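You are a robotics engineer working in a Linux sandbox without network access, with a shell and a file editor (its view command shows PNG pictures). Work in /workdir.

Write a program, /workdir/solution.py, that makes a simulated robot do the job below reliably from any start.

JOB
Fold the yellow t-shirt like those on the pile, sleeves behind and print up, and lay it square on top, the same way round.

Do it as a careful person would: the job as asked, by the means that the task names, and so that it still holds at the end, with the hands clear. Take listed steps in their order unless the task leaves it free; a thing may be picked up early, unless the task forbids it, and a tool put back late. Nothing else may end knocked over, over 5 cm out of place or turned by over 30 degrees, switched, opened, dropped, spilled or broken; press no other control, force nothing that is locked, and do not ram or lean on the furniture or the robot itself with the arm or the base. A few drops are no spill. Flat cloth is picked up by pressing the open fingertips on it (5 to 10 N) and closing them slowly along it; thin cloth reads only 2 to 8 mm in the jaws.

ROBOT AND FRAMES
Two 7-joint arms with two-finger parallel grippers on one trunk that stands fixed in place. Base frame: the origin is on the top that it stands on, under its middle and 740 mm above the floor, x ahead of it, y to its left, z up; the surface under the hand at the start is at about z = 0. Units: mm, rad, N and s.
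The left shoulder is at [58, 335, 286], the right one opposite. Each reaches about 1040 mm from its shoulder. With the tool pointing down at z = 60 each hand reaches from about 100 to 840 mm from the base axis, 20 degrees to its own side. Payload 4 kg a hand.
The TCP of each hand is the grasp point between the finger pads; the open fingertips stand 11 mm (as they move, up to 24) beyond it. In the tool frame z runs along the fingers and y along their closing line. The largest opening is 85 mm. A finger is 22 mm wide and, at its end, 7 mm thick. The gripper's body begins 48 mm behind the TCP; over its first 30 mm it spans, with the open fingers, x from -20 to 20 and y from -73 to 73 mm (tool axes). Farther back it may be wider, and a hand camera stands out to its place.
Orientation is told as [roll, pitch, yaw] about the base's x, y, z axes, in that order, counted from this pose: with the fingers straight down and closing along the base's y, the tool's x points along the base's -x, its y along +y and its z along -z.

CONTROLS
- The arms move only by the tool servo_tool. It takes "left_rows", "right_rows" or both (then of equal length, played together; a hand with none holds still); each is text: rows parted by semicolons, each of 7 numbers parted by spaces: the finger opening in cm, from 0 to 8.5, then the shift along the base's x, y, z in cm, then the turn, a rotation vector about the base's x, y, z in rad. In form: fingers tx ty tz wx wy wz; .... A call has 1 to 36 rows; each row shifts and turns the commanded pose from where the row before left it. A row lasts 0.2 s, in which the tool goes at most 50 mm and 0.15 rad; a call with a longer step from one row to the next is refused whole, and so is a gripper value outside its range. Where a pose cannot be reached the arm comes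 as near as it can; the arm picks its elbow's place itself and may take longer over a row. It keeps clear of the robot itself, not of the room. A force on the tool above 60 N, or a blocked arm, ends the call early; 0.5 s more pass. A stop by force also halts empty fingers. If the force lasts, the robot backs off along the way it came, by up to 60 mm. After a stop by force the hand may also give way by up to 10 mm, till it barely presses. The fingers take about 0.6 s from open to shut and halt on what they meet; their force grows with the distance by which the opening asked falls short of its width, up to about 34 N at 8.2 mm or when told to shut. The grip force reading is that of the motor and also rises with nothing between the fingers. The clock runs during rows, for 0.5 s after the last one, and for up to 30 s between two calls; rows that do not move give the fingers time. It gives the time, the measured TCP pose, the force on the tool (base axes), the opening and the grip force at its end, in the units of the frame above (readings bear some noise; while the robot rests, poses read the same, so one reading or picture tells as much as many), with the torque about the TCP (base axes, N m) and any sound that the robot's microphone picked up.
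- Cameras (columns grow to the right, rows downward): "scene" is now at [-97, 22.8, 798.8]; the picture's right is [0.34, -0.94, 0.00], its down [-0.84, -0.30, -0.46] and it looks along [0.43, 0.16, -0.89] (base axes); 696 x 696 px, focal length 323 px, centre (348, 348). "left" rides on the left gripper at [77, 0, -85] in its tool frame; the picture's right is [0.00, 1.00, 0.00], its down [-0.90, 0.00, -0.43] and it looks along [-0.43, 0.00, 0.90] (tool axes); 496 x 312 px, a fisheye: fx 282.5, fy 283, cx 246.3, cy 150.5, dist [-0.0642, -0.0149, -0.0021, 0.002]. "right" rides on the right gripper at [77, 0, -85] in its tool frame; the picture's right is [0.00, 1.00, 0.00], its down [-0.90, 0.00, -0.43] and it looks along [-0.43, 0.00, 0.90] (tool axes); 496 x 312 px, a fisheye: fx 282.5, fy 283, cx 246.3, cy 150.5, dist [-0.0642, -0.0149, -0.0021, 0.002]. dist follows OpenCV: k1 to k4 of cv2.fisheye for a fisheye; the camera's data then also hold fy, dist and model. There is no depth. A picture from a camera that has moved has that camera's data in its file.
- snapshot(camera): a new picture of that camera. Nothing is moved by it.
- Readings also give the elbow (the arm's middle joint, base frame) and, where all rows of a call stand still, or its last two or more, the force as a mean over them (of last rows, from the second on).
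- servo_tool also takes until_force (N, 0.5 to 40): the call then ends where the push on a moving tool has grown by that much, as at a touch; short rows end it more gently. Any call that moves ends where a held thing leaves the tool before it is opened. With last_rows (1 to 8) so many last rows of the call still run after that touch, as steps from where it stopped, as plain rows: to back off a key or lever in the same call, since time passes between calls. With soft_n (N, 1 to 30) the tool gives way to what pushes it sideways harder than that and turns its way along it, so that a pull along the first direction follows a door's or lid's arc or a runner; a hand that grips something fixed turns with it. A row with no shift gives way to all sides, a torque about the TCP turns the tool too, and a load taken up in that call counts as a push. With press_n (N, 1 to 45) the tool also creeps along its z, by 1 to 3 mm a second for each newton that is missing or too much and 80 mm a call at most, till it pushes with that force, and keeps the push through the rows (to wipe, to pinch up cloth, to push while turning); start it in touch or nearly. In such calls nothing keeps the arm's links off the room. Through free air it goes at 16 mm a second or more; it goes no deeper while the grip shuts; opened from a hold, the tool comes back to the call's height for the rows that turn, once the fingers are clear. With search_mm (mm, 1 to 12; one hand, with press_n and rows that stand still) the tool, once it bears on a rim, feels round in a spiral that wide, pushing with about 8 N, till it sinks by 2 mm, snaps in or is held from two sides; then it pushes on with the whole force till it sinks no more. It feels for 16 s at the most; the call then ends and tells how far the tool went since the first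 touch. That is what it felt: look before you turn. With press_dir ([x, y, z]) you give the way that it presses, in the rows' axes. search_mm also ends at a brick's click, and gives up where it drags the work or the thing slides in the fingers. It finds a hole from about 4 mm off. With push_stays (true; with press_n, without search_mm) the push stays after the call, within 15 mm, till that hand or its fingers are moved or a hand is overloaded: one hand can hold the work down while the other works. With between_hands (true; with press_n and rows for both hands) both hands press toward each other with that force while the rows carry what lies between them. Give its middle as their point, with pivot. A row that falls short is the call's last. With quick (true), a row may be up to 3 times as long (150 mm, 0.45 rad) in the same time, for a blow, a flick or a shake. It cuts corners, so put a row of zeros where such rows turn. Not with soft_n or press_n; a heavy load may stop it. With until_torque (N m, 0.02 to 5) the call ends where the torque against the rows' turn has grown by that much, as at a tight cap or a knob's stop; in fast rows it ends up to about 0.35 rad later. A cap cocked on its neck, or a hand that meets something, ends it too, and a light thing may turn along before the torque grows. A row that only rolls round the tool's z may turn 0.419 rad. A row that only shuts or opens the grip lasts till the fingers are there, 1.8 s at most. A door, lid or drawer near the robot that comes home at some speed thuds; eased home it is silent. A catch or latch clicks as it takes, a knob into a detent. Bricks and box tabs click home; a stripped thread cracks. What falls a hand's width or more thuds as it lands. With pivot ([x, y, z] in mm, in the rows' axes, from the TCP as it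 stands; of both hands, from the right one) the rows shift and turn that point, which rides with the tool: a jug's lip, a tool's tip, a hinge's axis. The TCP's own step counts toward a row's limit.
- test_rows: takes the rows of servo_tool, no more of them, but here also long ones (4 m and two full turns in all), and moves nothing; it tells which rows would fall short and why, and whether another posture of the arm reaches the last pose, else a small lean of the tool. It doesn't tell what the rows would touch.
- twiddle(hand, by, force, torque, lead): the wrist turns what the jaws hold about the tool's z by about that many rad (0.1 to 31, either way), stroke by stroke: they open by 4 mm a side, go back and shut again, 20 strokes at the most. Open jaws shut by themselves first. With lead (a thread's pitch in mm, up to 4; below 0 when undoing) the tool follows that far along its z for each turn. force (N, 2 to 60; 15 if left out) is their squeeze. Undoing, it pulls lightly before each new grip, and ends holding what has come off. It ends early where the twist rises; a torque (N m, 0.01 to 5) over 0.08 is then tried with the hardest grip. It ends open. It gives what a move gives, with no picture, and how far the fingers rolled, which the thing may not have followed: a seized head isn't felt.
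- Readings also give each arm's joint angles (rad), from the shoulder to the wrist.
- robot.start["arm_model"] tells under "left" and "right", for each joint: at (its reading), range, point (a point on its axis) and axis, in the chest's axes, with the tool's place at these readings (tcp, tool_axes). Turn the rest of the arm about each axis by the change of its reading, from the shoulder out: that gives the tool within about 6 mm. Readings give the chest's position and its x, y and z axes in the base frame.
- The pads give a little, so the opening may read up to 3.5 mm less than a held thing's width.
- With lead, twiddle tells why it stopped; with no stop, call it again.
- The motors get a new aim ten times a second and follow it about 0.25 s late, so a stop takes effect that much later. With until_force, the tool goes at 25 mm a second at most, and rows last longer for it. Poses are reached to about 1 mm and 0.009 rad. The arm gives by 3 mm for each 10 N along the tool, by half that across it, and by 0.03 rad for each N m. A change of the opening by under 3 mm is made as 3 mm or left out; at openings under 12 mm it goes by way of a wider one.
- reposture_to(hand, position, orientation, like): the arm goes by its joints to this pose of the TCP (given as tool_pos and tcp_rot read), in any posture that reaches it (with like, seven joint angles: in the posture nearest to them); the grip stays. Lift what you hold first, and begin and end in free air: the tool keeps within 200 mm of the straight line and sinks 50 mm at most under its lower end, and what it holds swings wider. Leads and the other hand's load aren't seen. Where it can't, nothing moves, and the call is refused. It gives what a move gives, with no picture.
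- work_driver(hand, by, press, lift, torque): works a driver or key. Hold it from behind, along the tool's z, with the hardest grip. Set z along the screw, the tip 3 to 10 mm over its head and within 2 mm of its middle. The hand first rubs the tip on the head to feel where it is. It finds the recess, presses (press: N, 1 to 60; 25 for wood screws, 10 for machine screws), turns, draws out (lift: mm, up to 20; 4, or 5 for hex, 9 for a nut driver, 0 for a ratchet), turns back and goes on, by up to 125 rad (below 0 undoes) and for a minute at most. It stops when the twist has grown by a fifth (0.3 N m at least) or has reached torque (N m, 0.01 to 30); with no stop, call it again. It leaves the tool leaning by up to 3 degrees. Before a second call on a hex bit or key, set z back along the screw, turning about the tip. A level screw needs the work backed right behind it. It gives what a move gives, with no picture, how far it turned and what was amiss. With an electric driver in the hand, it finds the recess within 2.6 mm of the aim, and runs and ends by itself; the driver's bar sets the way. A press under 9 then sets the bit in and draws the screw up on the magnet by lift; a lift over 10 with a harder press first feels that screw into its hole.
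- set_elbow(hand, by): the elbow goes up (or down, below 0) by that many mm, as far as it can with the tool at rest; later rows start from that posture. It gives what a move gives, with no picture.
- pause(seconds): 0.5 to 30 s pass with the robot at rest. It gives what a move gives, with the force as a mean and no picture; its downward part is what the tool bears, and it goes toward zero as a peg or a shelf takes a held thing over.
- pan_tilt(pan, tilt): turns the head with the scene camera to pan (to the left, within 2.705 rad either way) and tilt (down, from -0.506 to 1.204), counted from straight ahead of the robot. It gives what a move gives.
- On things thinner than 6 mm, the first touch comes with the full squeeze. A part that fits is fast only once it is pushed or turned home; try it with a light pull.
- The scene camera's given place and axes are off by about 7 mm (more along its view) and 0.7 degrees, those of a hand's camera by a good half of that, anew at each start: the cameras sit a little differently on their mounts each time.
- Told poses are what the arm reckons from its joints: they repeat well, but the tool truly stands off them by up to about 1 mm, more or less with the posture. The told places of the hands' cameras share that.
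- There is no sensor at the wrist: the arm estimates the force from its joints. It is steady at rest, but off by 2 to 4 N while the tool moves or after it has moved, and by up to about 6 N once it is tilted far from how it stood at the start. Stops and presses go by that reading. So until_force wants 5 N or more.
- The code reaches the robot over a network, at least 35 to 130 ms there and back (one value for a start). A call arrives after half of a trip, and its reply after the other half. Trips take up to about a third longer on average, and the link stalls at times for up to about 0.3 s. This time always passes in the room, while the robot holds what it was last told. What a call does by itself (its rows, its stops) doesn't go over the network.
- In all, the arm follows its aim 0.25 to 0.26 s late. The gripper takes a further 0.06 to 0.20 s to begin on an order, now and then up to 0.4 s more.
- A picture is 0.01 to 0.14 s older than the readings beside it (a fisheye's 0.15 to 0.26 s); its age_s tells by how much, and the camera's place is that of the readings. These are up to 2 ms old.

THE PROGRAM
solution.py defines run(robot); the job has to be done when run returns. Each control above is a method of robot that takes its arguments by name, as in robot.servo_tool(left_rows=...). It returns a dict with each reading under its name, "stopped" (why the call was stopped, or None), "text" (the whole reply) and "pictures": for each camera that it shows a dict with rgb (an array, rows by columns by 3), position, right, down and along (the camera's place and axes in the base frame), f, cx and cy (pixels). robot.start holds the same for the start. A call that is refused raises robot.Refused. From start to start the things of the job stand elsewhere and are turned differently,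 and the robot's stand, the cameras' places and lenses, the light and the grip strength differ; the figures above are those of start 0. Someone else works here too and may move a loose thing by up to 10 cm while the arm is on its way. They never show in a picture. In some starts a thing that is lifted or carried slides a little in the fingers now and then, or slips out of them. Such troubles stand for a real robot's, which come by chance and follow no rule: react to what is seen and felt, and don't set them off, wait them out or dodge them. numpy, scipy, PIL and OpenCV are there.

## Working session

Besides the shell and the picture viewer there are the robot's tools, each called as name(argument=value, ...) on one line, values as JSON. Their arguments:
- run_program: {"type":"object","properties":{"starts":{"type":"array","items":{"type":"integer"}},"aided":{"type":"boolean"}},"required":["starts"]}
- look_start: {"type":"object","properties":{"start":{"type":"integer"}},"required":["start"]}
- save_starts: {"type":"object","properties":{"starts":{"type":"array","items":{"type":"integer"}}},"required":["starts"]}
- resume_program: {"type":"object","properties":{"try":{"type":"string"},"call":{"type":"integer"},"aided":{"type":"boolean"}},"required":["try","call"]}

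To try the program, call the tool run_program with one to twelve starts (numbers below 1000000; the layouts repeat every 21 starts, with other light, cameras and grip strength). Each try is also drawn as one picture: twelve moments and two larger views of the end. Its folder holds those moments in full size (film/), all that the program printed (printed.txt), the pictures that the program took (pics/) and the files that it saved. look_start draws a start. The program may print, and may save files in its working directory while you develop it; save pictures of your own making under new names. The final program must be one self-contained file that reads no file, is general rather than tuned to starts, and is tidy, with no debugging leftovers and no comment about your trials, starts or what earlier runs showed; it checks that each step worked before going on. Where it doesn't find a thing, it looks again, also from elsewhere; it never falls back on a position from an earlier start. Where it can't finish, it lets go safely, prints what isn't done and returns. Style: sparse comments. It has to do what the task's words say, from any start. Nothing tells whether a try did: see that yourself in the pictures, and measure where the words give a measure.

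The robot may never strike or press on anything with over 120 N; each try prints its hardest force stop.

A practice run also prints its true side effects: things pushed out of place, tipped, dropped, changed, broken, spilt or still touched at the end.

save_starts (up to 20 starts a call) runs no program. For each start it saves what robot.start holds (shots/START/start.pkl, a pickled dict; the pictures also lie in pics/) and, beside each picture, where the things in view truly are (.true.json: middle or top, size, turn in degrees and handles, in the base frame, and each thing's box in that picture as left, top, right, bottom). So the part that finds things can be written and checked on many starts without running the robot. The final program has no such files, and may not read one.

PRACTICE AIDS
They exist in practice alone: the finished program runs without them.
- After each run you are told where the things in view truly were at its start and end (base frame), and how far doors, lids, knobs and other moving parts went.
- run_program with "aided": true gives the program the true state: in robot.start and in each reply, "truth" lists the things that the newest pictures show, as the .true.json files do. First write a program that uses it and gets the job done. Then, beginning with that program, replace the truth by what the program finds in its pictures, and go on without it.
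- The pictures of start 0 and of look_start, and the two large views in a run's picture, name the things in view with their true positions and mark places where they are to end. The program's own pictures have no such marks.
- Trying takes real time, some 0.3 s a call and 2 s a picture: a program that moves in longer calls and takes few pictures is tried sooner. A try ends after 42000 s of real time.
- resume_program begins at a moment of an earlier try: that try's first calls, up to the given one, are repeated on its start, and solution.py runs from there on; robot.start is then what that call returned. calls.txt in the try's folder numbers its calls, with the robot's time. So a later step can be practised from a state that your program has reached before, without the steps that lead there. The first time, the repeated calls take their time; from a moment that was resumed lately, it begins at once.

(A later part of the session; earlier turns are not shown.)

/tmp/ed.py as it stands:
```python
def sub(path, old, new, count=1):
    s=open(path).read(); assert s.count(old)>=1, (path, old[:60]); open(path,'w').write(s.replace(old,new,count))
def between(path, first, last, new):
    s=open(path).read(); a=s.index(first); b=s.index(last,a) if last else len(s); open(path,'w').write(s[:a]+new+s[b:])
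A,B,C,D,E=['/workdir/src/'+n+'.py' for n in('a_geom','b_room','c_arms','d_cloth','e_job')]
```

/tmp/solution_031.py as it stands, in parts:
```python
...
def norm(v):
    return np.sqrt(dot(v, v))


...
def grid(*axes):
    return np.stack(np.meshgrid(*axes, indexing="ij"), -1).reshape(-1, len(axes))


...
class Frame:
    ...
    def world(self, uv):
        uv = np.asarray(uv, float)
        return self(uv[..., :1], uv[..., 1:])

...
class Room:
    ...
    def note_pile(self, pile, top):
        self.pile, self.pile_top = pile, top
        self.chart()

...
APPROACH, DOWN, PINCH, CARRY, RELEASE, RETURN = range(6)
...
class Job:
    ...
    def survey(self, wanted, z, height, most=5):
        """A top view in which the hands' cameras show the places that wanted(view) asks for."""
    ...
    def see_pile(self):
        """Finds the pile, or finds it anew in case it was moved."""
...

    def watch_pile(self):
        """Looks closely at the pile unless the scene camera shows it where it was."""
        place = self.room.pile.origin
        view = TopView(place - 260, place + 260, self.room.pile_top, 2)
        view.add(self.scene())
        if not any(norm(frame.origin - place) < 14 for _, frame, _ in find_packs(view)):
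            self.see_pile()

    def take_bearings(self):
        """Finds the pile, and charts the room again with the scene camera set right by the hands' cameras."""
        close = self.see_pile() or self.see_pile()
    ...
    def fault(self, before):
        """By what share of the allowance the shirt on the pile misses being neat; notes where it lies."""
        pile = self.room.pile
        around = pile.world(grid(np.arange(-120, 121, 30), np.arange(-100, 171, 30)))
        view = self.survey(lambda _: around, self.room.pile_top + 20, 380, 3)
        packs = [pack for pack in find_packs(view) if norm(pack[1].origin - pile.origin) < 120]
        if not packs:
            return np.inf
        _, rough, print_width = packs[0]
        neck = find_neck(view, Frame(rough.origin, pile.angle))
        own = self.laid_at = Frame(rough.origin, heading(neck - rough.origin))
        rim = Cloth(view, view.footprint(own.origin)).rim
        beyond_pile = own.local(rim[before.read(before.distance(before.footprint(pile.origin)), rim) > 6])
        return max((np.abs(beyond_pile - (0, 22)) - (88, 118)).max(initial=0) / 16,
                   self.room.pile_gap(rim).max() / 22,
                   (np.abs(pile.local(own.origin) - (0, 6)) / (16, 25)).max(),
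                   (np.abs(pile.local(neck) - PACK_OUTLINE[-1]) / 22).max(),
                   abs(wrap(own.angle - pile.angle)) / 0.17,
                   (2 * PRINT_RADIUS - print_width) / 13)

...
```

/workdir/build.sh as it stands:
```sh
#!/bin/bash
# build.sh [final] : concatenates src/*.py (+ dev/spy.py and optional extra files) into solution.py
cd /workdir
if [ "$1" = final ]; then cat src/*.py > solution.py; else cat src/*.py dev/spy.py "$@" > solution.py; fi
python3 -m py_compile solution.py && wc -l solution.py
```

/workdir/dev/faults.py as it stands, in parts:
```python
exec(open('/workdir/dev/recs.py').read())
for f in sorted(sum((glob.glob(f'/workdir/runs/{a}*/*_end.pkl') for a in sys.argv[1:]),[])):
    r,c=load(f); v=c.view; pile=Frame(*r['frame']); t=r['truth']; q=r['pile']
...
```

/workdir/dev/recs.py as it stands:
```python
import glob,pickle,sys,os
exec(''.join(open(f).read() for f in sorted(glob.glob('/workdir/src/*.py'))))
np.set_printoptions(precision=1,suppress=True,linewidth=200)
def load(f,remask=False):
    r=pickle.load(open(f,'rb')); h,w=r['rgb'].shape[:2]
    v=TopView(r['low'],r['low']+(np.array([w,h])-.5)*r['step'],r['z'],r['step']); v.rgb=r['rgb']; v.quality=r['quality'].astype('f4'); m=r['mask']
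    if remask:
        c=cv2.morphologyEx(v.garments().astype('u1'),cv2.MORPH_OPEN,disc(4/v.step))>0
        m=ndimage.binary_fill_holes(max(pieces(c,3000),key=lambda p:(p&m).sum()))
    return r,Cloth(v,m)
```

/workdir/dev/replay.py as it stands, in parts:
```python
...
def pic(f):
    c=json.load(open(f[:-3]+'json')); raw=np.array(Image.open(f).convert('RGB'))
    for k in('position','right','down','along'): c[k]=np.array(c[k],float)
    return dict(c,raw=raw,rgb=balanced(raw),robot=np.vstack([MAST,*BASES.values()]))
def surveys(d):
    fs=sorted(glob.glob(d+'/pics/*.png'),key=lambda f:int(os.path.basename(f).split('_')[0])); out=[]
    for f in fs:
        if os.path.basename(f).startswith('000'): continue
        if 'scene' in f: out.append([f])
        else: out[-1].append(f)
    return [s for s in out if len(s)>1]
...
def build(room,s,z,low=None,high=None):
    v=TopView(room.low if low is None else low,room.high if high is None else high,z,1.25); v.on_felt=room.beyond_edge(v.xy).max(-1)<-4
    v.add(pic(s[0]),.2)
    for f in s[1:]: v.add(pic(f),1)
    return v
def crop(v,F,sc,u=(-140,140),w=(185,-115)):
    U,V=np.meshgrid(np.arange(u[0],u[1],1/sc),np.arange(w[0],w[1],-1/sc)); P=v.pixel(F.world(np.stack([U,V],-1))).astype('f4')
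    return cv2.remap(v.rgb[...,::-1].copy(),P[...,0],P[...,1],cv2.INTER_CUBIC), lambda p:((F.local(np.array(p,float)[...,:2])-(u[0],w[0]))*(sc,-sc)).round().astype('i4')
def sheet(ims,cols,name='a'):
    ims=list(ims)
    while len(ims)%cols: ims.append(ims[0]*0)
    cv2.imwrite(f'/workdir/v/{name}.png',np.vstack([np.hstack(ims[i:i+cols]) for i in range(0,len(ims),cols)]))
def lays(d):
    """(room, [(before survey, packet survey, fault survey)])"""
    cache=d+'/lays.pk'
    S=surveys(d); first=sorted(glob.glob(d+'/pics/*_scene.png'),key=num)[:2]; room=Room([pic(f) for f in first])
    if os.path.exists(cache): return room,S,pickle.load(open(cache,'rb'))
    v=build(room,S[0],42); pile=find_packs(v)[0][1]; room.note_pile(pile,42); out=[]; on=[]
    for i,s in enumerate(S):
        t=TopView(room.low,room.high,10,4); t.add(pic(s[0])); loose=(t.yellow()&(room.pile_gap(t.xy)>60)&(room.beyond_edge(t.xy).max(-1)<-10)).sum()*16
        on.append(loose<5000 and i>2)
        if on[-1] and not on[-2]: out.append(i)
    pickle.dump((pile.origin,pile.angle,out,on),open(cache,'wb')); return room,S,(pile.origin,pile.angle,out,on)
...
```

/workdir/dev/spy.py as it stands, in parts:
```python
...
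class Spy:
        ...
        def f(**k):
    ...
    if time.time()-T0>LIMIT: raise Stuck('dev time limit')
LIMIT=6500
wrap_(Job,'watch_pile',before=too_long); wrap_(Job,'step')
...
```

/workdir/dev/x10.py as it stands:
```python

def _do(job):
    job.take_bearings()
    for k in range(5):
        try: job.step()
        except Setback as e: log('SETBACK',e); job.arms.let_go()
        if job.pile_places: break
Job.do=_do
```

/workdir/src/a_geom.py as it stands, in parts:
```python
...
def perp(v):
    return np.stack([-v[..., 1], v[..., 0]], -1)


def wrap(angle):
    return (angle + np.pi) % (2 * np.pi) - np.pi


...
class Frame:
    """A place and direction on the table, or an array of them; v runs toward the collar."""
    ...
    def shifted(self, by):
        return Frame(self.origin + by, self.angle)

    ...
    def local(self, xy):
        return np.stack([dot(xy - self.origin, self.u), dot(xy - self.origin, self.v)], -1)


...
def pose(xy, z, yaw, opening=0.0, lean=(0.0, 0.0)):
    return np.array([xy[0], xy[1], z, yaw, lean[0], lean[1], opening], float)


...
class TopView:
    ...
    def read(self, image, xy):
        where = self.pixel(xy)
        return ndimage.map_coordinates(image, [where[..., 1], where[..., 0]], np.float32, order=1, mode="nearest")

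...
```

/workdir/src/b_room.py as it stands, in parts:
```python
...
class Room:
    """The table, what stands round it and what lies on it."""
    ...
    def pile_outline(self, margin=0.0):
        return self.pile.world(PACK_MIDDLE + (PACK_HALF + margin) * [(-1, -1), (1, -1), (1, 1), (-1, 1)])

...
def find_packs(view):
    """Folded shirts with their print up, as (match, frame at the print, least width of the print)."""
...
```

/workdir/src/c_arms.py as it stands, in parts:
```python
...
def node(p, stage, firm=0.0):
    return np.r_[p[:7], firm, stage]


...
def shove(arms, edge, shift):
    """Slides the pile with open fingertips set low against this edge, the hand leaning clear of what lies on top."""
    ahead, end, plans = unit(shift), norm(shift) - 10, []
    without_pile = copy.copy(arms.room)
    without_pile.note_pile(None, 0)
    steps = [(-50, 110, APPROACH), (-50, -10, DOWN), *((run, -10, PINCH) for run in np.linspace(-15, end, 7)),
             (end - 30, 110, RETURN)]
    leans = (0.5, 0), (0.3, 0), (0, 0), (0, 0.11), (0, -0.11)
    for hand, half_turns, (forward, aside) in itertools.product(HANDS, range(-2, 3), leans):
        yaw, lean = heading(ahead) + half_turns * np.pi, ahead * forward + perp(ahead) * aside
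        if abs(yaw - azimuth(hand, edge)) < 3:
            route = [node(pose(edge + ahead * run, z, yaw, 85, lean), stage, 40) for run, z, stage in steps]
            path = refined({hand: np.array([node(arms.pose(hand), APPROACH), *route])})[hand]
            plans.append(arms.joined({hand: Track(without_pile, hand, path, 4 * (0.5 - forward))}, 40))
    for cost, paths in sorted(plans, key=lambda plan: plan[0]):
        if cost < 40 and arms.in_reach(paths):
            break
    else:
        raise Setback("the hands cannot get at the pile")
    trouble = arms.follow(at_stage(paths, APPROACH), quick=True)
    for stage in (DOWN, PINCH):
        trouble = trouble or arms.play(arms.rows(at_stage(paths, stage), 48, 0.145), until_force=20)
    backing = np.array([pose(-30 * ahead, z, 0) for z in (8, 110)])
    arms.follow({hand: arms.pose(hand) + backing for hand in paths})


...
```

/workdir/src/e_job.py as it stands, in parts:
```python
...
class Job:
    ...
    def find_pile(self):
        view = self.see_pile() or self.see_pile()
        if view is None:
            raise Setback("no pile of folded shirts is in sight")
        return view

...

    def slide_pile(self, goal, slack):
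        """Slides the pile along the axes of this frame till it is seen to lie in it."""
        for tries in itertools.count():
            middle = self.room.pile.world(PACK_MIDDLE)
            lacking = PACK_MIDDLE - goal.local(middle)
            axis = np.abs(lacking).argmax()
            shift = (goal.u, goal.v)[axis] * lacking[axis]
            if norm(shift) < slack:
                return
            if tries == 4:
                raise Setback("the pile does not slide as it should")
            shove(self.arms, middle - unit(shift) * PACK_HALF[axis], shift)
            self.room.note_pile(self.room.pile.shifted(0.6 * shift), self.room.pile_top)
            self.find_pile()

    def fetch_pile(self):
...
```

```bash
cd /workdir; for d in $(ls -d runs/* | tail -3); do echo "#### $d"; grep -v 'test:' $d/log.txt | grep 'SHOVE\|true\|STOP\|!!\|WAY\|[0-9] [lr]:.*w8' | cut -c1-170; done
```

```text
#### runs/034_start29
  [1] t=4.1 (3) 16q l:[441 252 200] y0.0 q7 0.1 l[ 0. -0.] el15 w85.2 F2 r:[ 358 -582  200] y-0.0 q7 -0.1 l[0. 0.] el25 w85.2 F2 
   true top [71.0, -543.0, 31.0] -106.0 low [67.0, -551.0, 10.0] -109.0
   true top [71.0, -543.0, 31.0] -106.0 low [67.0, -551.0, 10.0] -109.0
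WAY [array([143.8, -42.6]), array([25.6, 86.3])] cpu 0.7
== SHOVE [ -33.1 -509.9] [143.8 -42.6] call 19
  [22] t=39.2 (36) 5 r:[ -76 -498   -4] y2.0 q7 2.4 l[0.1 0.1] el4 w85.2 F3 
  [23] t=47.5 (44) 17 r:[  26 -522    1] y1.5 q7 0.6 l[-0.1  0.2] el49 w85.6 F3 STOPPED stopped in row 13 (right hand): the force on the tool changed by as much as was as
  [24] t=49.0 (45) 5 r:[  -4 -513  111] y1.6 q7 1.1 l[-0.1  0.2] el46 w85.2 F3 
   true top [156.0, -553.0, 31.0] -99.0 low [147.0, -563.0, 10.0] -99.0
== SHOVE [  52.3 -518.6] [ 62.9 -18.6] call 32
  [35] t=71.3 (60) 5 r:[  -3 -503    0] y1.6 q7 0.7 l[-0.5  0.3] el86 w85.2 F4 
  [36] t=75.8 (65) 8 r:[  98 -532   -2] y1.1 q7 0.8 l[-0.2  0.2] el26 w85.2 F3 
  [37] t=77.1 (66) 4 r:[  69 -523  108] y1.2 q7 0.9 l[-0.2  0.2] el12 w85.2 F2 
   true top [226.0, -584.0, 31.0] -104.0 low [217.0, -590.0, 10.0] -104.0
== SHOVE [ 201.3 -667.2] [23.4 78.8] call 44
  [47] t=97.4 (81) 4 r:[ 190 -707   -5] y-0.6 q7 -0.1 l[0.1 0.5] el68 w85.2 F3 
  [48] t=103.5 (88) 7 r:[ 223 -591   -5] y-0.8 q7 -0.0 l[0.1 0.5] el62 w85.2 F0 
  [49] t=105.0 (89) 4 r:[ 214 -620  105] y-0.8 q7 -0.2 l[0.1 0.5] el62 w85.2 F2 
   true top [252.0, -500.0, 31.0] -104.0 low [244.0, -503.0, 10.0] -105.0
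   true top [252.0, -500.0, 31.0] -104.0 low [244.0, -503.0, 10.0] -105.0
== SHOVE [ 278.6 -406.5] [-27.3 -92.1] call 62
  [65] t=130.5 (121) 4 l:[ 290 -366   -4] y-0.6 q7 0.9 l[-0.1 -0.5] el71 w85.2 F3 
  [66] t=136.4 (167) 7 l:[ 252 -496   -4] y-0.5 q7 0.7 l[-0.1 -0.5] el29 w85.9 F6 
  [67] t=138.9 (177) 5 l:[ 260 -466  103] y-0.5 q7 0.7 l[-0.1 -0.5] el34 w85.2 F1 
   true top [219.0, -584.0, 31.0] -109.0 low [212.0, -583.0, 10.0] -110.0
== SHOVE [ 326.1 -612.7] [-148.1   43.9] call 75
  [78] t=159.7 (193) 4 r:[ 366 -625   -5] y0.5 q7 0.3 l[-0.5  0.1] el21 w85.2 F4 
  [79] t=168.0 (203) 7 r:[ 180 -570   -4] y0.8 q7 0.4 l[-0.5  0.1] el36 w85.2 F2 
  [80] t=169.4 (205) 4 r:[ 209 -578  105] y0.7 q7 0.4 l[-0.5  0.1] el26 w85.2 F2 
   true top [72.0, -547.0, 31.0] -107.0 low [70.0, -547.0, 10.0] -108.0
#### runs/034_start50
  [1] t=4.1 (3) 16q l:[432 216 200] y-0.0 q7 0.3 l[0. 0.] el67 w85.0 F2 r:[ 358 -581  200] y0.0 q7 0.1 l[-0.  0.] el22 w85.0 F2 
   true top [71.0, -543.0, 31.0] -106.0 low [67.0, -551.0, 10.0] -109.0
   true top [71.0, -543.0, 31.0] -106.0 low [67.0, -551.0, 10.0] -109.0
WAY [array([143.8, -42.6]), array([ 42.6, 143.8])] cpu 0.7
   true top [71.0, -543.0, 31.0] -106.0 low [67.0, -551.0, 10.0] -109.0
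WAY [array([143.8, -42.6]), array([ 42.6, 143.8])] cpu 0.6
== SHOVE [ -34.7 -509.5] [143.8 -42.6] call 43
  [46] t=93.3 (182) 5 r:[ -77 -497   -4] y2.0 q7 2.7 l[0.1 0.1] el32 w84.7 F2 
  [47] t=101.9 (190) 17 r:[  21 -521    0] y1.5 q7 0.7 l[-0.   0.1] el52 w85.0 F2 STOPPED stopped in row 12 (right hand): the force on the tool changed by as much as was 
  [48] t=103.5 (191) 5 r:[  -8 -512  110] y1.6 q7 1.3 l[-0.   0.1] el53 w84.7 F2 
   true top [150.0, -552.0, 31.0] -98.0 low [143.0, -562.0, 10.0] -99.0
== SHOVE [  43.1 -518.3] [ 69.9 -20.7] call 56
  [59] t=127.2 (209) 5 r:[ -12 -503    1] y1.7 q7 0.6 l[-0.5  0.3] el75 w84.7 F3 
  [60] t=132.7 (216) 7 r:[  94 -534   -3] y1.1 q7 0.8 l[-0.1  0.2] el2 w84.7 F2 
  [61] t=134.1 (217) 4 r:[  65 -525  107] y1.3 q7 0.9 l[-0.1  0.2] el7 w84.7 F2 
   true top [221.0, -586.0, 31.0] -104.0 low [213.0, -592.0, 10.0] -105.0
== SHOVE [ 194.6 -669.5] [ 41.6 140.3] call 68
  [71] t=153.7 (232) 4 r:[ 183 -709   -6] y-0.6 q7 -0.2 l[0.1 0.4] el35 w84.7 F1 
  [72] t=161.6 (242) 7 r:[ 236 -532   -5] y-1.0 q7 -0.2 l[0.1 0.5] el10 w85.0 F2 
  [73] t=163.2 (243) 4 r:[ 227 -560  106] y-0.9 q7 -0.3 l[0.1 0.5] el20 w84.7 F2 
   true top [263.0, -441.0, 31.0] -104.0 low [257.0, -443.0, 10.0] -105.0
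   true top [263.0, -441.0, 31.0] -104.0 low [257.0, -443.0, 10.0] -105.0
== SHOVE [ 290.  -348.7] [ -44.1 -148.8] call 86
  [89] t=190.2 (265) 4 l:[ 301 -309   -5] y-0.7 q7 0.8 l[-0.1 -0.5] el107 w85.0 F2 
  [90] t=198.6 (275) 7 l:[ 246 -495   -4] y-0.5 q7 0.7 l[-0.1 -0.5] el44 w85.0 F2 
  [91] t=200.2 (277) 5 l:[ 255 -466  104] y-0.5 q7 0.6 l[-0.1 -0.5] el52 w85.0 F1 
   true top [215.0, -586.0, 31.0] -108.0 low [209.0, -584.0, 10.0] -109.0
== SHOVE [ 320.5 -614.6] [-143.3   42.4] call 98
  [101] t=218.9 (292) 4 r:[ 360 -627   -6] y0.5 q7 0.1 l[-0.5  0.1] el49 w84.7 F3 
  [102] t=227.9 (303) 7 r:[ 181 -573   -6] y0.8 q7 0.1 l[-0.5  0.1] el41 w84.7 F2 
  [103] t=229.3 (304) 4 r:[ 210 -581  105] y0.7 q7 0.2 l[-0.5  0.1] el45 w84.7 F2 
   true top [72.0, -549.0, 31.0] -107.0 low [69.0, -548.0, 10.0] -108.0
#### runs/034_start8
  [1] t=3.8 (2) 15q l:[419 178 200] y0.0 q7 0.4 l[-0.  0.] el97 w85.2 F1 r:[ 358 -582  201] y0.0 q7 -0.0 l[0. 0.] el8 w85.2 F2 
   true top [71.0, -543.0, 31.0] -106.0 low [67.0, -551.0, 10.0] -109.0
   true top [71.0, -543.0, 31.0] -106.0 low [67.0, -551.0, 10.0] -109.0
WAY [array([143.4, -43.9]), array([26.3, 86.1])] cpu 0.6
== SHOVE [ -34.2 -514.9] [143.4 -43.9] call 21
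  [24] t=43.7 (37) 5 r:[ -76 -502   -4] y1.9 q7 2.6 l[0.1 0.1] el32 w85.2 F2 
  [25] t=48.7 (42) 14 r:[   4 -524    2] y1.6 q7 1.5 l[-0.2  0.2] el80 w85.2 F2 STOPPED stopped in row 11 (right hand): the force on the tool changed by as much as was as
  [26] t=50.1 (43) 4 r:[ -24 -515  112] y1.7 q7 1.4 l[-0.2  0.2] el57 w85.2 F2 
   true top [138.0, -555.0, 31.0] -102.0 low [128.0, -564.0, 10.0] -103.0
== SHOVE [  38.1 -524.9] [ 74.5 -22.8] call 34
  [37] t=73.0 (58) 5 r:[ -18 -508    0] y1.7 q7 0.7 l[-0.5  0.3] el81 w85.2 F2 
  [38] t=78.7 (65) 7 r:[  96 -542   -3] y1.1 q7 0.9 l[-0.1  0.1] el2 w85.2 F1 
  [39] t=80.3 (66) 4 r:[  67 -533  107] y1.2 q7 1.0 l[-0.1  0.1] el5 w85.2 F1 
   true top [224.0, -588.0, 31.0] -105.0 low [215.0, -593.0, 10.0] -106.0
== SHOVE [ 198.4 -675.6] [24.5 80.1] call 46
  [49] t=99.7 (80) 4 r:[ 185 -717   -6] y-0.6 q7 -0.2 l[0.1 0.4] el34 w85.2 F2 
  [50] t=105.2 (87) 7 r:[ 222 -598   -5] y-0.8 q7 -0.2 l[0.2 0.5] el24 w85.2 F1 
  [51] t=106.5 (88) 4 r:[ 213 -627  105] y-0.8 q7 -0.3 l[0.1 0.5] el27 w85.2 F1 
   true top [250.0, -505.0, 31.0] -105.0 low [242.0, -508.0, 10.0] -106.0
   true top [250.0, -505.0, 31.0] -105.0 low [242.0, -508.0, 10.0] -106.0
== SHOVE [ 282.9 -416.1] [-27.4 -89.8] call 64
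  [67] t=132.7 (116) 4 l:[ 296 -376   -4] y-0.6 q7 0.9 l[-0.2 -0.5] el86 w85.2 F4 
  [68] t=138.7 (160) 7 l:[ 255 -503   -5] y-0.5 q7 0.7 l[-0.2 -0.5] el39 w85.2 F5 
  [69] t=140.2 (169) 5 l:[ 265 -475  104] y-0.5 q7 0.7 l[-0.2 -0.5] el47 w85.2 F3 
   true top [218.0, -588.0, 31.0] -109.0 low [210.0, -588.0, 10.0] -110.0
== SHOVE [ 328.7 -623.2] [-151.2   46.2] call 76
  [79] t=158.5 (184) 4 r:[ 369 -636   -5] y0.5 q7 0.2 l[-0.5  0.1] el18 w85.2 F1 
  [80] t=167.8 (195) 7 r:[ 180 -578   -6] y0.8 q7 0.2 l[-0.5  0.1] el9 w85.2 F2 
  [81] t=169.3 (197) 4 r:[ 209 -587  105] y0.8 q7 0.3 l[-0.5  0.1] el14 w85.2 F1 
   true top [72.0, -549.0, 31.0] -107.0 low [69.0, -551.0, 10.0] -108.0
```

```bash
cd /workdir && cat > /tmp/m.py <<'E'
__name__='y'
exec(open('/workdir/dev/replay.py').read())
for d in sorted(glob.glob('/workdir/runs/031_*')+glob.glob('/workdir/runs/028_*')):
    room,S,(o,ang,L,on)=lays(d); out=[]
    for z in (42,62):
        v=build(room,S[-1],z,o-280,o+280); P=Frame(o,ang)
        out+=[(round(float(m),2),P.local(f.origin).round().tolist(),round(np.degrees(wrap(f.angle-ang)))) for m,f,w in find_packs(v)]
    print(d[-4:],out,flush=True)
E
timeout 550 python3 /tmp/m.py
```

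```text
1000 [(0.28, [6.0, 6.0], -2), (0.39, [7.0, 9.0], -7)]
1001 [(0.23, [-7.0, -8.0], 18), (0.31, [1.0, -5.0], 10)]
1002 [(0.28, [10.0, 1.0], 13), (0.41, [8.0, 1.0], 6)]
1003 [(0.35, [17.0, 4.0], -91), (0.33, [13.0, 6.0], -92)]
1004 [(0.25, [-8.0, 4.0], -19), (0.44, [-5.0, 6.0], 2)]
1005 [(0.21, [-11.0, 7.0], 24), (0.32, [-6.0, 6.0], 0)]
1006 [(0.23, [3.0, -1.0], 17), (0.37, [2.0, 4.0], 3)]
1007 [(0.2, [7.0, 8.0], -18), (0.31, [9.0, 11.0], 3)]
1008 [(0.38, [14.0, -15.0], 5), (0.47, [6.0, -16.0], 5)]
1009 [(0.26, [-4.0, 19.0], -2), (0.51, [-6.0, 22.0], 1)]
1010 [(0.35, [-20.0, 17.0], -2), (0.28, [-18.0, 20.0], 9)]
1011 [(0.22, [-6.0, -3.0], 32), (0.26, [-5.0, 3.0], -15)]
1012 [(0.39, [-3.0, 10.0], -1), (0.61, [-5.0, 13.0], -1)]
1013 [(0.23, [-5.0, 7.0], -13), (0.38, [-7.0, 8.0], 7)]
1014 [(0.21, [2.0, 2.0], -24), (0.29, [-1.0, 3.0], -4)]
1015 [(0.31, [4.0, 2.0], -11), (0.59, [2.0, 6.0], -1)]
1016 []
1017 [(0.28, [-4.0, -5.0], -2), (0.51, [-1.0, -1.0], 3)]
1018 [(0.32, [-2.0, 1.0], -11), (0.53, [0.0, -1.0], 0)]
1019 [(0.21, [-2.0, 6.0], -21), (0.31, [3.0, 10.0], 5)]
1020 [(0.24, [5.0, -5.0], -20), (0.39, [8.0, 1.0], -3)]
1024 [(0.25, [-5.0, -3.0], 16), (0.39, [4.0, 1.0], 10)]
1031 [(0.21, [-11.0, 8.0], 22), (0.35, [-5.0, 4.0], -7)]
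1032 [(0.35, [7.0, -7.0], 4), (0.5, [7.0, -2.0], -2)]
```

```bash
cd /workdir && cat > /tmp/e38.py <<'EOF'
exec(open('/tmp/ed.py').read())
sub(E,'''    def watch_pile(self):
''','''    def see_top(self, z, within):
        """A close view of the pile at this height, and the folded shirts in it whose print is near the pile's."""
        pile = self.room.pile
        around = pile.world(grid(np.arange(-120, 121, 30), np.arange(-100, 171, 30)))
        view = self.survey(lambda _: around, z, 380, 3)
        return view, [pack for pack in find_packs(view) if norm(pack[1].origin - pile.origin) < within]

    def watch_pile(self):
''')
sub(E,'''        around = pile.world(grid(np.arange(-120, 121, 30), np.arange(-100, 171, 30)))
        view = self.survey(lambda _: around, self.room.pile_top + 20, 380, 3)
        packs = [pack for pack in find_packs(view) if norm(pack[1].origin - pile.origin) < 120]
        if not packs:
''','''        view, packs = self.see_top(self.room.pile_top + 20, 120)
        if not packs:
''')
sub(E,'''    def slide_pile(self, goal, slack):
''','''    def follow_print(self):
        """Notes the pile where its uppermost print now is."""
        room = self.room
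        packs = self.see_top(room.pile_top + 10, 150)[1]
        if packs:
            room.note_pile(Frame(packs[0][1].origin, room.pile.angle), room.pile_top)
        else:
            self.find_pile()

    def slide_pile(self, goal, slack):
''')
sub(E,'''            self.room.note_pile(self.room.pile.shifted(0.6 * shift), self.room.pile_top)
            self.find_pile()
''','''            self.room.note_pile(self.room.pile.shifted(0.6 * shift), self.room.pile_top)
            self.follow_print()
''')
sub(E,'''            self.see_pile()
            # From here on it is the print of the uppermost shirt that is seen.
            offset = np.clip(self.room.pile.origin - was, -20, 20)
''','''            self.follow_print()
            offset = np.clip(self.room.pile.origin - was, -22, 22)
''')
sub(C,"(-50, -10, DOWN), *((run, -10, PINCH)","(-50, -9, DOWN), *((run, -9, PINCH)")
EOF
python3 /tmp/e38.py; awk 'length>120' src/*.py; sed -i 's/^LIMIT=6500/LIMIT=5200/' dev/spy.py
./build.sh dev/x10.py && timeout 300 python3 dev/sim.py 8; grep -v 'test:' /tmp/m_start8/log.txt | cut -c1-200 | grep 'SHOVE\|Trace\|!!\|DONE'; ./build.sh; timeout 200 python3 dev/sim.py 4;  grep -v 'test:' /tmp/m_start4/log.txt | cut -c1-200 | grep 'RESULT\|Trace\|!!\|DONE\|CHOSEN'
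```

```text
2053 solution.py
== SHOVE [ -39.5 -549. ] [208.4 -25.6] call 43
== SHOVE [ -35.4 -550.7] [204.2 -25.1] call 58
== SHOVE [ -34.4 -552.7] [202.9 -24.9] call 73
== SHOVE [ -35.3 -550.8] [204.1 -25.1] call 88
!! step Setback the pile does not slide as it should
DONE t 126.1 real 24
2045 solution.py
CHOSEN cpu 79 True pile cost [10.6 74. ]
== RESULT 10_end fault 1.42 [13.1 24.3] 4.6 
== RESULT 17_end fault 1.18 [11.1 18.5] 3.2 
== RESULT 18_end fault 1.18 [11.1 18.5] 3.2 
```

run_program(starts=[8,29,50,71], aided=true)

```text
start 8: the program ran to its end; ended at 563 s after 311 calls; force stops 0; side effects: none; picture: runs/035_start8/film.png
truly, at the start (base frame, mm): yellow souvenir t-shirt middle [226.0, -253.0, 26.0], its own corners (two of the hem, then the upper outer ends) [[242.0, -263.0, 1.0], [219.0, -200.0, 1.0], [204.0, -161.0, 5.0], [278.0, -337.0, 1.0]], the middle of its top edge [246.0, -140.0, 1.0], 24% lying open; cord bracelet bundle middle [520.0, -560.0, 17.0], turned -84.0 degrees; cord bracelet bundle middle [520.0, -720.0, 17.0], turned -98.0 degrees
truly, at the end (base frame, mm): yellow souvenir t-shirt middle [60.0, -544.0, 55.0], its own corners (two of the hem, then the upper outer ends) [[169.0, -541.0, 48.0], [138.0, -620.0, 49.0], [67.0, -614.0, 53.0], [82.0, -519.0, 51.0]], the middle of its top edge [164.0, -579.0, 43.0], 27% lying open; cord bracelet bundle middle [520.0, -560.0, 17.0], turned -84.0 degrees; cord bracelet bundle middle [520.0, -720.0, 17.0], turned -98.0 degrees; folded yellow t-shirt middle [72.0, -544.0, 31.0], turned -106.0 degrees; folded yellow t-shirt middle [72.0, -549.0, 10.0], turned -107.0 degrees

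start 29: the program ran to its end; ended at 560 s after 308 calls; force stops 0; side effects: none; picture: runs/035_start29/film.png
truly, at the start (base frame, mm): yellow souvenir t-shirt middle [226.0, -253.0, 26.0], its own corners (two of the hem, then the upper outer ends) [[242.0, -263.0, 1.0], [219.0, -200.0, 1.0], [204.0, -161.0, 5.0], [278.0, -337.0, 1.0]], the middle of its top edge [246.0, -140.0, 1.0], 24% lying open; cord bracelet bundle middle [520.0, -560.0, 17.0], turned -84.0 degrees; cord bracelet bundle middle [520.0, -720.0, 17.0], turned -98.0 degrees
truly, at the end (base frame, mm): yellow souvenir t-shirt middle [81.0, -549.0, 54.0], its own corners (two of the hem, then the upper outer ends) [[164.0, -541.0, 47.0], [136.0, -621.0, 48.0], [101.0, -595.0, 51.0], [128.0, -516.0, 53.0]], the middle of its top edge [194.0, -595.0, 42.0], 28% lying open; cord bracelet bundle middle [520.0, -560.0, 17.0], turned -84.0 degrees; cord bracelet bundle middle [520.0, -720.0, 17.0], turned -98.0 degrees; folded yellow t-shirt middle [90.0, -548.0, 31.0], turned -108.0 degrees; folded yellow t-shirt middle [88.0, -546.0, 10.0], turned -109.0 degrees

start 50: the program ran to its end; ended at 616 s after 317 calls; force stops 0; side effects: none; picture: runs/035_start50/film.png
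truly, at the start (base frame, mm): yellow souvenir t-shirt middle [226.0, -253.0, 26.0], its own corners (two of the hem, then the upper outer ends) [[242.0, -263.0, 1.0], [219.0, -200.0, 1.0], [204.0, -161.0, 5.0], [278.0, -337.0, 1.0]], the middle of its top edge [246.0, -140.0, 1.0], 24% lying open; cord bracelet bundle middle [520.0, -560.0, 17.0], turned -84.0 degrees; cord bracelet bundle middle [520.0, -720.0, 17.0], turned -98.0 degrees; folded yellow t-shirt middle [71.0, -543.0, 31.0], turned -106.0 degrees
truly, at the end (base frame, mm): yellow souvenir t-shirt middle [72.0, -532.0, 54.0], its own corners (two of the hem, then the upper outer ends) [[182.0, -490.0, 47.0], [119.0, -605.0, 47.0], [91.0, -566.0, 49.0], [116.0, -500.0, 54.0]], the middle of its top edge [180.0, -573.0, 43.0], 29% lying open; cord bracelet bundle middle [520.0, -560.0, 17.0], turned -84.0 degrees; cord bracelet bundle middle [520.0, -720.0, 17.0], turned -98.0 degrees; folded yellow t-shirt middle [81.0, -546.0, 31.0], turned -109.0 degrees; folded yellow t-shirt middle [83.0, -546.0, 10.0], turned -107.0 degrees

start 71: the program ran to its end; ended at 562 s after 303 calls; force stops 0; side effects: none; picture: runs/035_start71/film.png
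truly, at the start (base frame, mm): yellow souvenir t-shirt middle [226.0, -253.0, 26.0], its own corners (two of the hem, then the upper outer ends) [[242.0, -263.0, 1.0], [219.0, -200.0, 1.0], [204.0, -161.0, 5.0], [278.0, -337.0, 1.0]], the middle of its top edge [246.0, -140.0, 1.0], 24% lying open; cord bracelet bundle middle [520.0, -560.0, 17.0], turned -84.0 degrees; cord bracelet bundle middle [520.0, -720.0, 17.0], turned -98.0 degrees
truly, at the end (base frame, mm): yellow souvenir t-shirt middle [56.0, -549.0, 53.0], its own corners (two of the hem, then the upper outer ends) [[152.0, -537.0, 47.0], [130.0, -615.0, 48.0], [76.0, -573.0, 53.0], [86.0, -527.0, 57.0]], the middle of its top edge [166.0, -588.0, 43.0], 28% lying open; cord bracelet bundle middle [520.0, -560.0, 17.0], turned -84.0 degrees; cord bracelet bundle middle [520.0, -720.0, 17.0], turned -98.0 degrees; folded yellow t-shirt middle [72.0, -554.0, 31.0], turned -102.0 degrees; folded yellow t-shirt middle [74.0, -558.0, 10.0], turned -103.0 degrees
```

```bash
cd /workdir; for d in $(ls -d runs/* | tail -4); do echo "#### $d"; grep -v 'test:' $d/log.txt | grep 'SHOVE\|STOP\|!!\|WAY\|RESULT\|CHOSEN\|BACK\|DONE\|== fold' | cut -c1-210; done
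```

```text
#### runs/035_start29
CHOSEN cpu 1 False pile cost [ 79.1 107.2]
WAY [array([143.4, -43.9]), array([26.3, 86.1])] cpu 0.6
== SHOVE [ -34.3 -509.8] [143.4 -43.9] call 18
  [22] t=44.9 (43) 17 r:[  29 -526    3] y1.4 q7 0.6 l[-0.2  0.2] el9 w85.6 F5 STOPPED stopped in row 15 (right hand): the force on the tool changed by as much as was asked; the commanded pose now lies on the r
== SHOVE [  59.7 -527.6] [ 52.5 -16.1] call 33
== SHOVE [ 198.7 -674.6] [25.5 83.6] call 45
CHOSEN cpu 75 True pile cost [14.7 83.8]
== fold call 187
== RESULT 12_end fault 0.74 [-0.7 18.2] -7.0 box [[74, 112], [84, -101], [-77, -113], [-104, 96]] own [[27, 64], [-55, 64], [-43, 26], [42, 28]] neck [-16, 112] top 77.0
== RESULT 13_end fault 0.68 [-0.1 19.2] -5.9 box [[76, 113], [85, -100], [-77, -112], [-103, 99]] own [[29, 69], [-57, 66], [-42, 25], [41, 27]] neck [-14, 114] top 73.0
== BACK call 275 [<<run_path>.Frame object at 0x7fe13b267ee0>, <<run_path>.Frame object at 0x7fe13a7eda20>] [ 217.7 -486.7] 6.012659273120465
== SHOVE [ 296.8 -412.9] [-28.3 -92.6] call 281
== SHOVE [ 345.1 -613.4] [-148.3   45.3] call 294
DONE t 559.9 real 1566
#### runs/035_start50
CHOSEN cpu 1 False pile cost [ 76.2 111.2]
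WAY [array([172.6, -51.1]), array([25.6, 86.3])] cpu 0.6
== SHOVE [ -36.5 -509.2] [172.6 -51.1] call 20
  [24] t=57.2 (50) 17 r:[  43 -529    4] y1.4 q7 0.8 l[-0.2  0.2] el22 w85.8 F3 STOPPED stopped in row 15 (right hand): the force on the tool changed by as much as was asked; the commanded pose now lies on the 
== SHOVE [  75.3 -529.9] [ 64.2 -19. ] call 34
== SHOVE [ 225.  -680.5] [25.  84.3] call 46
CHOSEN cpu 70 True pile cost [13.2 83.4]
== fold call 192
== RESULT 12_end fault 0.68 [2.5 9.4] -0.5 box [[92, 103], [90, -106], [-69, -115], [-74, 101]] own [[84, 74], [-45, 56], [-15, 20], [51, 21]] neck [7, 101] top 80.0
== RESULT 13_end fault 0.69 [ 2.9 11.1] -1.8 box [[91, 106], [90, -104], [-69, -114], [-78, 100]] own [[83, 81], [-47, 57], [-17, 17], [53, 21]] neck [3, 105] top 72.0
== BACK call 281 [<<run_path>.Frame object at 0x7f8bc7c13ee0>, <<run_path>.Frame object at 0x7f8bc710da20>] [ 245.3 -493.9] 6.012659273120465
== SHOVE [ 317.3 -416.8] [-27.1 -91.4] call 288
  [293] t=573.6 (1622) 4 r:[ 300 -477   40] y1.8 q7 0.3 l[-0.1 -0.5] el19 w85.0 F2 STOPPED stopped in row 3 (right hand): the held thing left the tool; the commanded pose is now the measured one
== SHOVE [ 362.7 -610.8] [-173.    51.3] call 303
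DONE t 615.6 real 1710
#### runs/035_start71
CHOSEN cpu 1 False pile cost [76.  99.5]
WAY [array([175., -42.]), array([ 28. , 116.7])] cpu 0.5
CHOSEN cpu 1 False pile cost [76.  99.5]
WAY [array([175., -42.]), array([ 28. , 116.7])] cpu 0.6
== SHOVE [ -39.4 -512.2] [175. -42.] call 44
  [48] t=96.6 (178) 17 r:[  48 -530    4] y1.4 q7 0.8 l[-0.3  0.2] el26 w85.2 F2 STOPPED stopped in row 15 (right hand): the force on the tool changed by as much as was asked; the commanded pose now lies on the
== SHOVE [  75.5 -530.3] [ 62.3 -15. ] call 58
== SHOVE [ 226.  -670.2] [ 27.9 116.3] call 70
CHOSEN cpu 60 True pile cost [14.1 80.3]
== fold call 184
== RESULT 13_end fault 0.56 [-1.9  6.6] -4.7 box [[80, 101], [88, -107], [-71, -124], [-104, 79]] own [[33, 72], [-46, 70], [-20, 11], [30, 9]] neck [-10, 99] top 76.0
== RESULT 14_end fault 0.67 [-3.1  7.2] -5.2 box [[76, 102], [89, -106], [-71, -124], [-102, 85]] own [[33, 76], [-47, 71], [-17, 10], [30, 9]] neck [-13, 101] top 72.0
== BACK call 271 [<<run_path>.Frame object at 0x7f7834bc1be0>, <<run_path>.Frame object at 0x7f7834bc1a20>] [ 240.2 -456.8] 6.056292504420323
== SHOVE [ 301.8 -382. ] [ -27.9 -116.2] call 277
== SHOVE [ 343.5 -607.8] [-163.5   39.2] call 289
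DONE t 561.5 real 1511
#### runs/035_start8
CHOSEN cpu 1 False pile cost [ 73.3 107.1]
WAY [array([143.4, -43.9]), array([26.3, 86.1])] cpu 0.5
== SHOVE [ -37.1 -514.8] [143.4 -43.9] call 20
  [24] t=44.8 (42) 14 r:[  20 -528    3] y1.5 q7 1.4 l[-0.3  0.2] el91 w85.2 F2 STOPPED stopped in row 12 (right hand): the force on the tool changed by as much as was asked; the commanded pose now lies on the 
== SHOVE [  53.8 -535.9] [ 54.5 -16.7] call 35
== SHOVE [ 198.6 -679.6] [25.3 82.9] call 47
CHOSEN cpu 69 True pile cost [14.6 83.9]
== fold call 185
== RESULT 12_end fault 1.03 [0.7 3.9] -3.9 box [[79, 95], [88, -100], [-69, -112], [-98, 88]] own [[26, 89], [-57, 82], [-71, 15], [24, 6]] neck [-11, 97] top 81.0
== RESULT 13_end fault 0.80 [0.1 2.9] -3.2 box [[83, 96], [89, -100], [-71, -111], [-96, 91]] own [[28, 94], [-56, 86], [-69, 15], [26, 4]] neck [-9, 100] top 76.0
== BACK call 277 [<<run_path>.Frame object at 0x7fe0d2de3ee0>, <<run_path>.Frame object at 0x7fe0d28f9a20>] [ 217.8 -494.3] 6.003932626860494
== SHOVE [ 282. -414.] [-27.7 -90.6] call 283
== SHOVE [ 331.3 -615.3] [-152.7   46.7] call 297
DONE t 562.7 real 1602
```

```bash
cd /workdir && cat > /tmp/m2.py <<'E'
__name__='y'
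exec(open('/workdir/dev/replay.py').read())
T={8:([72,-544],-106),29:([90,-548],-108),50:([81,-546],-109),71:([72,-554],-102)}
rows=[[],[]]
for s,(c,a) in T.items():
    d=f'/workdir/runs/035_start{s}'; S=surveys(d); room=Room([pic(f) for f in sorted(glob.glob(d+'/pics/*_scene.png'),key=num)[:2]])
    r=pickle.load(open(sorted(glob.glob(d+'/*_end.pkl'))[-1],'rb')); q=r['pile']
    for k,(j,cc,aa) in enumerate(((-4,q['centre'][:2],q['yaw']),(-1,c,a))):
        F=Frame(cc,np.radians(aa+90)); F=Frame(F(0,-36),F.angle); room.note_pile(F,42)
        v=build(room,S[j],60,F.origin-280,F.origin+280); im,px=crop(v,F,1.5); cv2.polylines(im,[px(room.pile_outline())],True,(255,255,255),1)
        cv2.putText(im,f'{s} {("laid","back")[k]}',(3,14),0,.5,(255,255,255),1); rows[k].append(im)
sheet(rows[0]+rows[1],4)
E
python3 /tmp/m2.py; for s in 50 8; do grep -v 'test:' runs/035_start$s/log.txt | grep -A60 '== BACK' | grep -v ' 25[3-7]\] \| 199\] \| 20[01]\] ' | cut -c1-150; done; grep -A3 -B1 ' 24 \|^24' runs/035_start8/calls.txt | head -12 | cut -c1-900
```

```text
== BACK call 281 [<<run_path>.Frame object at 0x7f8bc7c13ee0>, <<run_path>.Frame object at 0x7f8bc710da20>] [ 245.3 -493.9] 6.012659273120465
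  [283] t=549.2 (1575) 12q l:[ 279 -431  266] y0.0 q7 -0.1 l[ 0.1 -0.5] el46 w84.7 F1 
  [285] t=552.6 (1578) 8q l:[ 231 -286  264] y-0.0 q7 -0.4 l[ 0.2 -0.7] el37 w84.7 F2 
  [288] repos left q3 -0.30 -> -0.01 
== SHOVE [ 317.3 -416.8] [-27.1 -91.4] call 288
  [290] t=561.1 (1584) 8q r:[ 332 -369  117] y1.4 q7 0.4 l[-0.1 -0.5] el48 w85.0 F1 
  [291] t=566.6 (1587) 4 r:[ 329 -377   -5] y1.5 q7 0.1 l[-0.1 -0.5] el47 w85.0 F1 
  [292] t=572.6 (1620) 7 r:[ 290 -505   -1] y1.9 q7 0.0 l[-0.2 -0.5] el5 w86.4 F7 
  [293] t=573.6 (1622) 4 r:[ 300 -477   40] y1.8 q7 0.3 l[-0.1 -0.5] el19 w85.0 F2 STOPPED stopped in row 3 (right hand): the held thing left the tool
shoved: None
  [294] t=575.6 (1623) 3 r:[ 300 -478  129] y1.8 q7 0.7 l[-0.2 -0.5] el26 w85.0 F2 
  [297] t=580.0 (1627) 5q r:[ 273 -559  265] y-0.0 q7 -0.1 l[ 0.2 -0.2] el21 w85.0 F2 
  [299] t=581.8 (1629) 4q r:[ 277 -635  265] y0.0 q7 -0.0 l[ 0.1 -0.2] el6 w85.0 F2 
  [301] t=583.7 (1631) 5q r:[ 189 -470  265] y-0.0 q7 -0.0 l[-0.2  0.2] el11 w85.0 F2 
== SHOVE [ 362.7 -610.8] [-173.    51.3] call 303
  [305] t=588.8 (1635) 5q r:[ 410 -624  114] y0.4 q7 0.3 l[-0.4  0.1] el8 w85.0 F4 
  [306] t=594.2 (1638) 4 r:[ 403 -623   -5] y0.4 q7 0.3 l[-0.4  0.1] el11 w85.0 F2 
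  [307] t=603.6 (1696) 7 r:[ 193 -560   -2] y0.8 q7 0.3 l[-0.5  0.1] el28 w86.1 F7 
  [308] t=605.7 (1701) 4 r:[ 221 -568  106] y0.7 q7 0.4 l[-0.5  0.1] el19 w85.0 F2 
shoved: None
  [311] t=609.5 (1704) 6q r:[ 152 -549  265] y0.0 q7 -0.2 l[ 0.1 -0.2] el76 w85.0 F2 
  [313] t=611.3 (1706) 4q r:[ 129 -620  265] y-0.0 q7 -0.0 l[-0.  0.] el5 w85.0 F1 
  [315] t=613.0 (1707) 4q r:[  88 -444  265] y-0.0 q7 -0.2 l[-0.1  0.2] el66 w85.0 F1 
DONE t 615.6 real 1710
== BACK call 277 [<<run_path>.Frame object at 0x7fe0d2de3ee0>, <<run_path>.Frame object at 0x7fe0d28f9a20>] [ 217.8 -494.3] 6.003932626860494
  [279] t=500.9 (1477) 5q r:[ 251 -574  265] y0.0 q7 -0.1 l[ 0.2 -0.2] el22 w85.2 F1 
  [281] t=502.5 (1479) 4q r:[ 175 -451  265] y-0.0 q7 -0.1 l[ 0. -0.] el27 w85.2 F2 
== SHOVE [ 282. -414.] [-27.7 -90.6] call 283
  [285] t=508.5 (1484) 9q l:[ 295 -366  115] y-0.6 q7 0.7 l[-0.1 -0.5] el86 w84.8 F4 
  [286] t=513.9 (1487) 4 l:[ 296 -373   -2] y-0.6 q7 0.8 l[-0.2 -0.5] el102 w85.2 F3 
  [287] t=519.9 (1519) 7 l:[ 256 -502    0] y-0.5 q7 0.7 l[-0.2 -0.5] el49 w85.6 F7 
  [288] t=521.5 (1522) 5 l:[ 264 -473  105] y-0.5 q7 0.7 l[-0.2 -0.5] el58 w84.8 F3 
shoved: None
  [291] t=527.9 (1527) 5q r:[ 238 -556  265] y0.0 q7 -0.1 l[ 0.1 -0.2] el26 w85.2 F2 
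  [293] t=530.2 (1529) 4q r:[ 244 -611  265] y-0.0 q7 -0.1 l[ 0.1 -0.2] el17 w85.2 F2 
  [295] t=532.0 (1531) 4q r:[ 162 -506  266] y0.0 q7 0.0 l[-0.1  0.2] el8 w85.2 F2 
== SHOVE [ 331.3 -615.3] [-152.7   46.7] call 297
  [299] t=537.0 (1535) 5q r:[ 379 -630  114] y0.5 q7 0.3 l[-0.4  0.1] el5 w85.2 F1 
  [300] t=542.3 (1538) 4 r:[ 372 -627   -4] y0.5 q7 0.3 l[-0.5  0.2] el9 w85.2 F2 
  [301] t=550.9 (1592) 7 r:[ 181 -569   -2] y0.8 q7 0.3 l[-0.5  0.1] el25 w86.0 F6 
  [302] t=553.0 (1593) 4 r:[ 210 -578  106] y0.7 q7 0.4 l[-0.5  0.1] el15 w85.2 F1 
shoved: None
  [305] t=556.6 (1596) 6q r:[ 133 -554  265] y0.0 q7 -0.2 l[ 0.1 -0.2] el83 w85.2 F3 
  [307] t=558.2 (1598) 4q r:[ 148 -629  265] y-0.0 q7 -0.3 l[ 0.1 -0.5] el67 w85.2 F4 
  [309] t=560.4 (1600) 7q r:[ 107 -485  264] y-0.0 q7 -0.1 l[-0.1  0.2] el35 w85.2 F2 
DONE t 562.7 real 1602
23 38.8 s servo_tool
24 44.8 s servo_tool
25 46.1 s servo_tool
26 48.8 s servo_tool
27 51.2 s reposture_to
--
239 451.1 s reposture_to
240 454.1 s reposture_to
241 454.2 s snapshot
242 455.9 s servo_tool
243 456.0 s snapshot
244 457.6 s servo_tool
```

View /workdir/v/a.png

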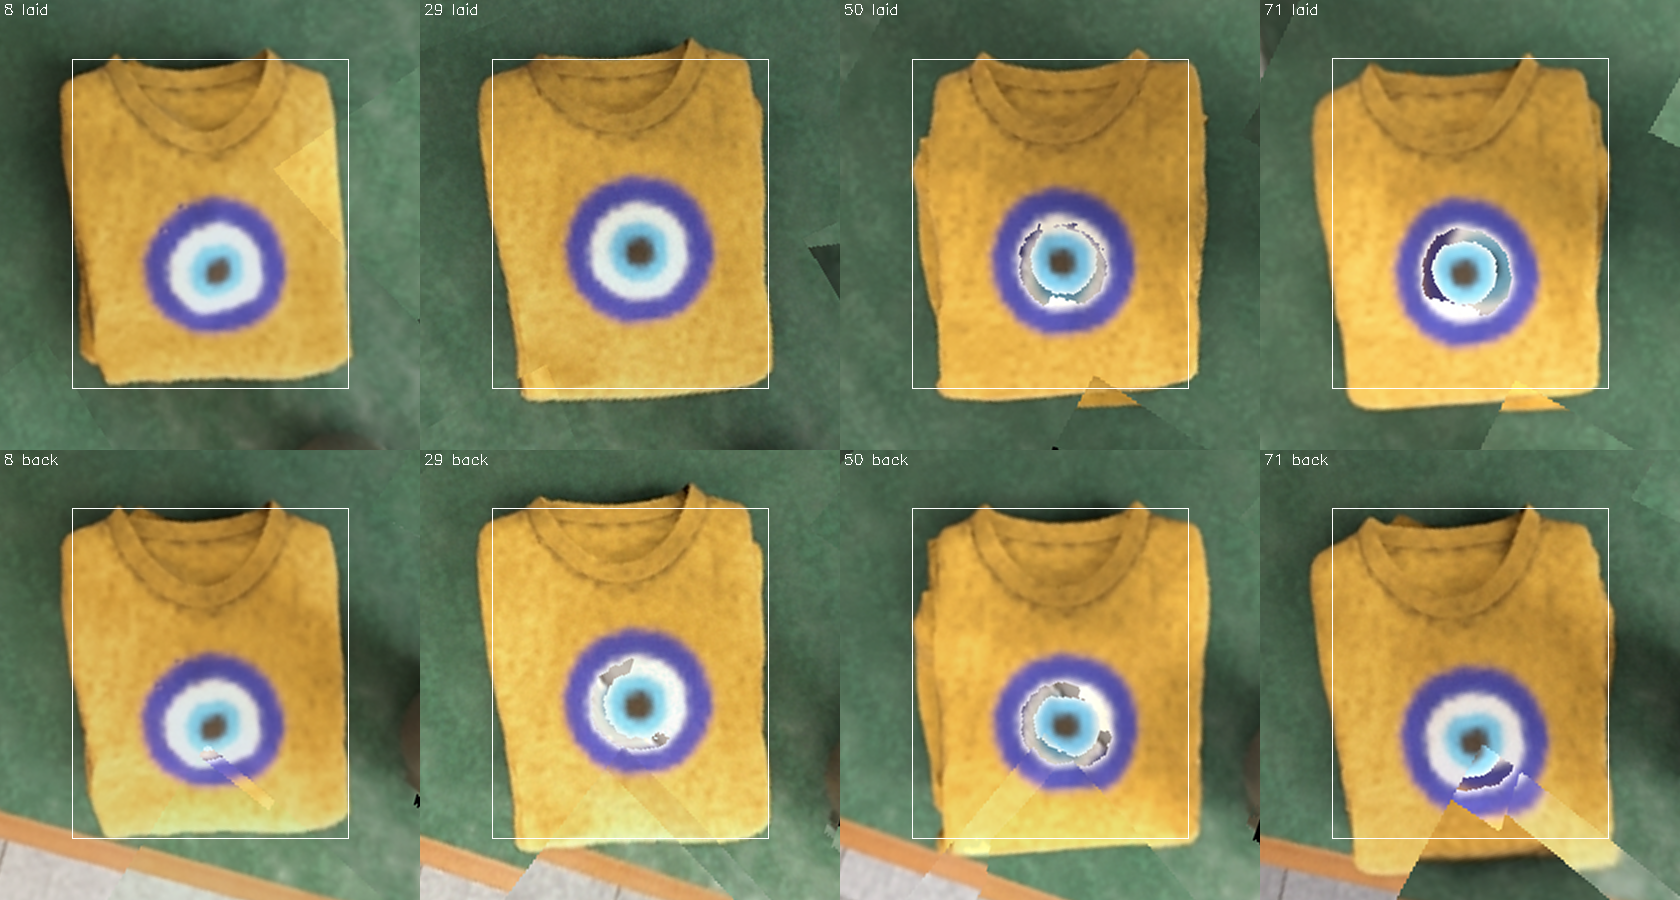

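```bash
cd /workdir && rm -rf /tmp/src_035 && cp -r src /tmp/src_035 && cat > /tmp/e39.py <<'EOF'
exec(open('/tmp/ed.py').read())
sub(C,'''            route = [node(pose(edge + ahead * run, z, yaw, 85, lean), stage, 40) for run, z, stage in steps]
''','''            at = edge - perp(ahead) * aside * 180
            route = [node(pose(at + ahead * run, z, yaw, 85, lean), stage, 60) for run, z, stage in steps]
''')
EOF
python3 /tmp/e39.py; ./build.sh dev/x10.py
```

```text
2054 solution.py
```

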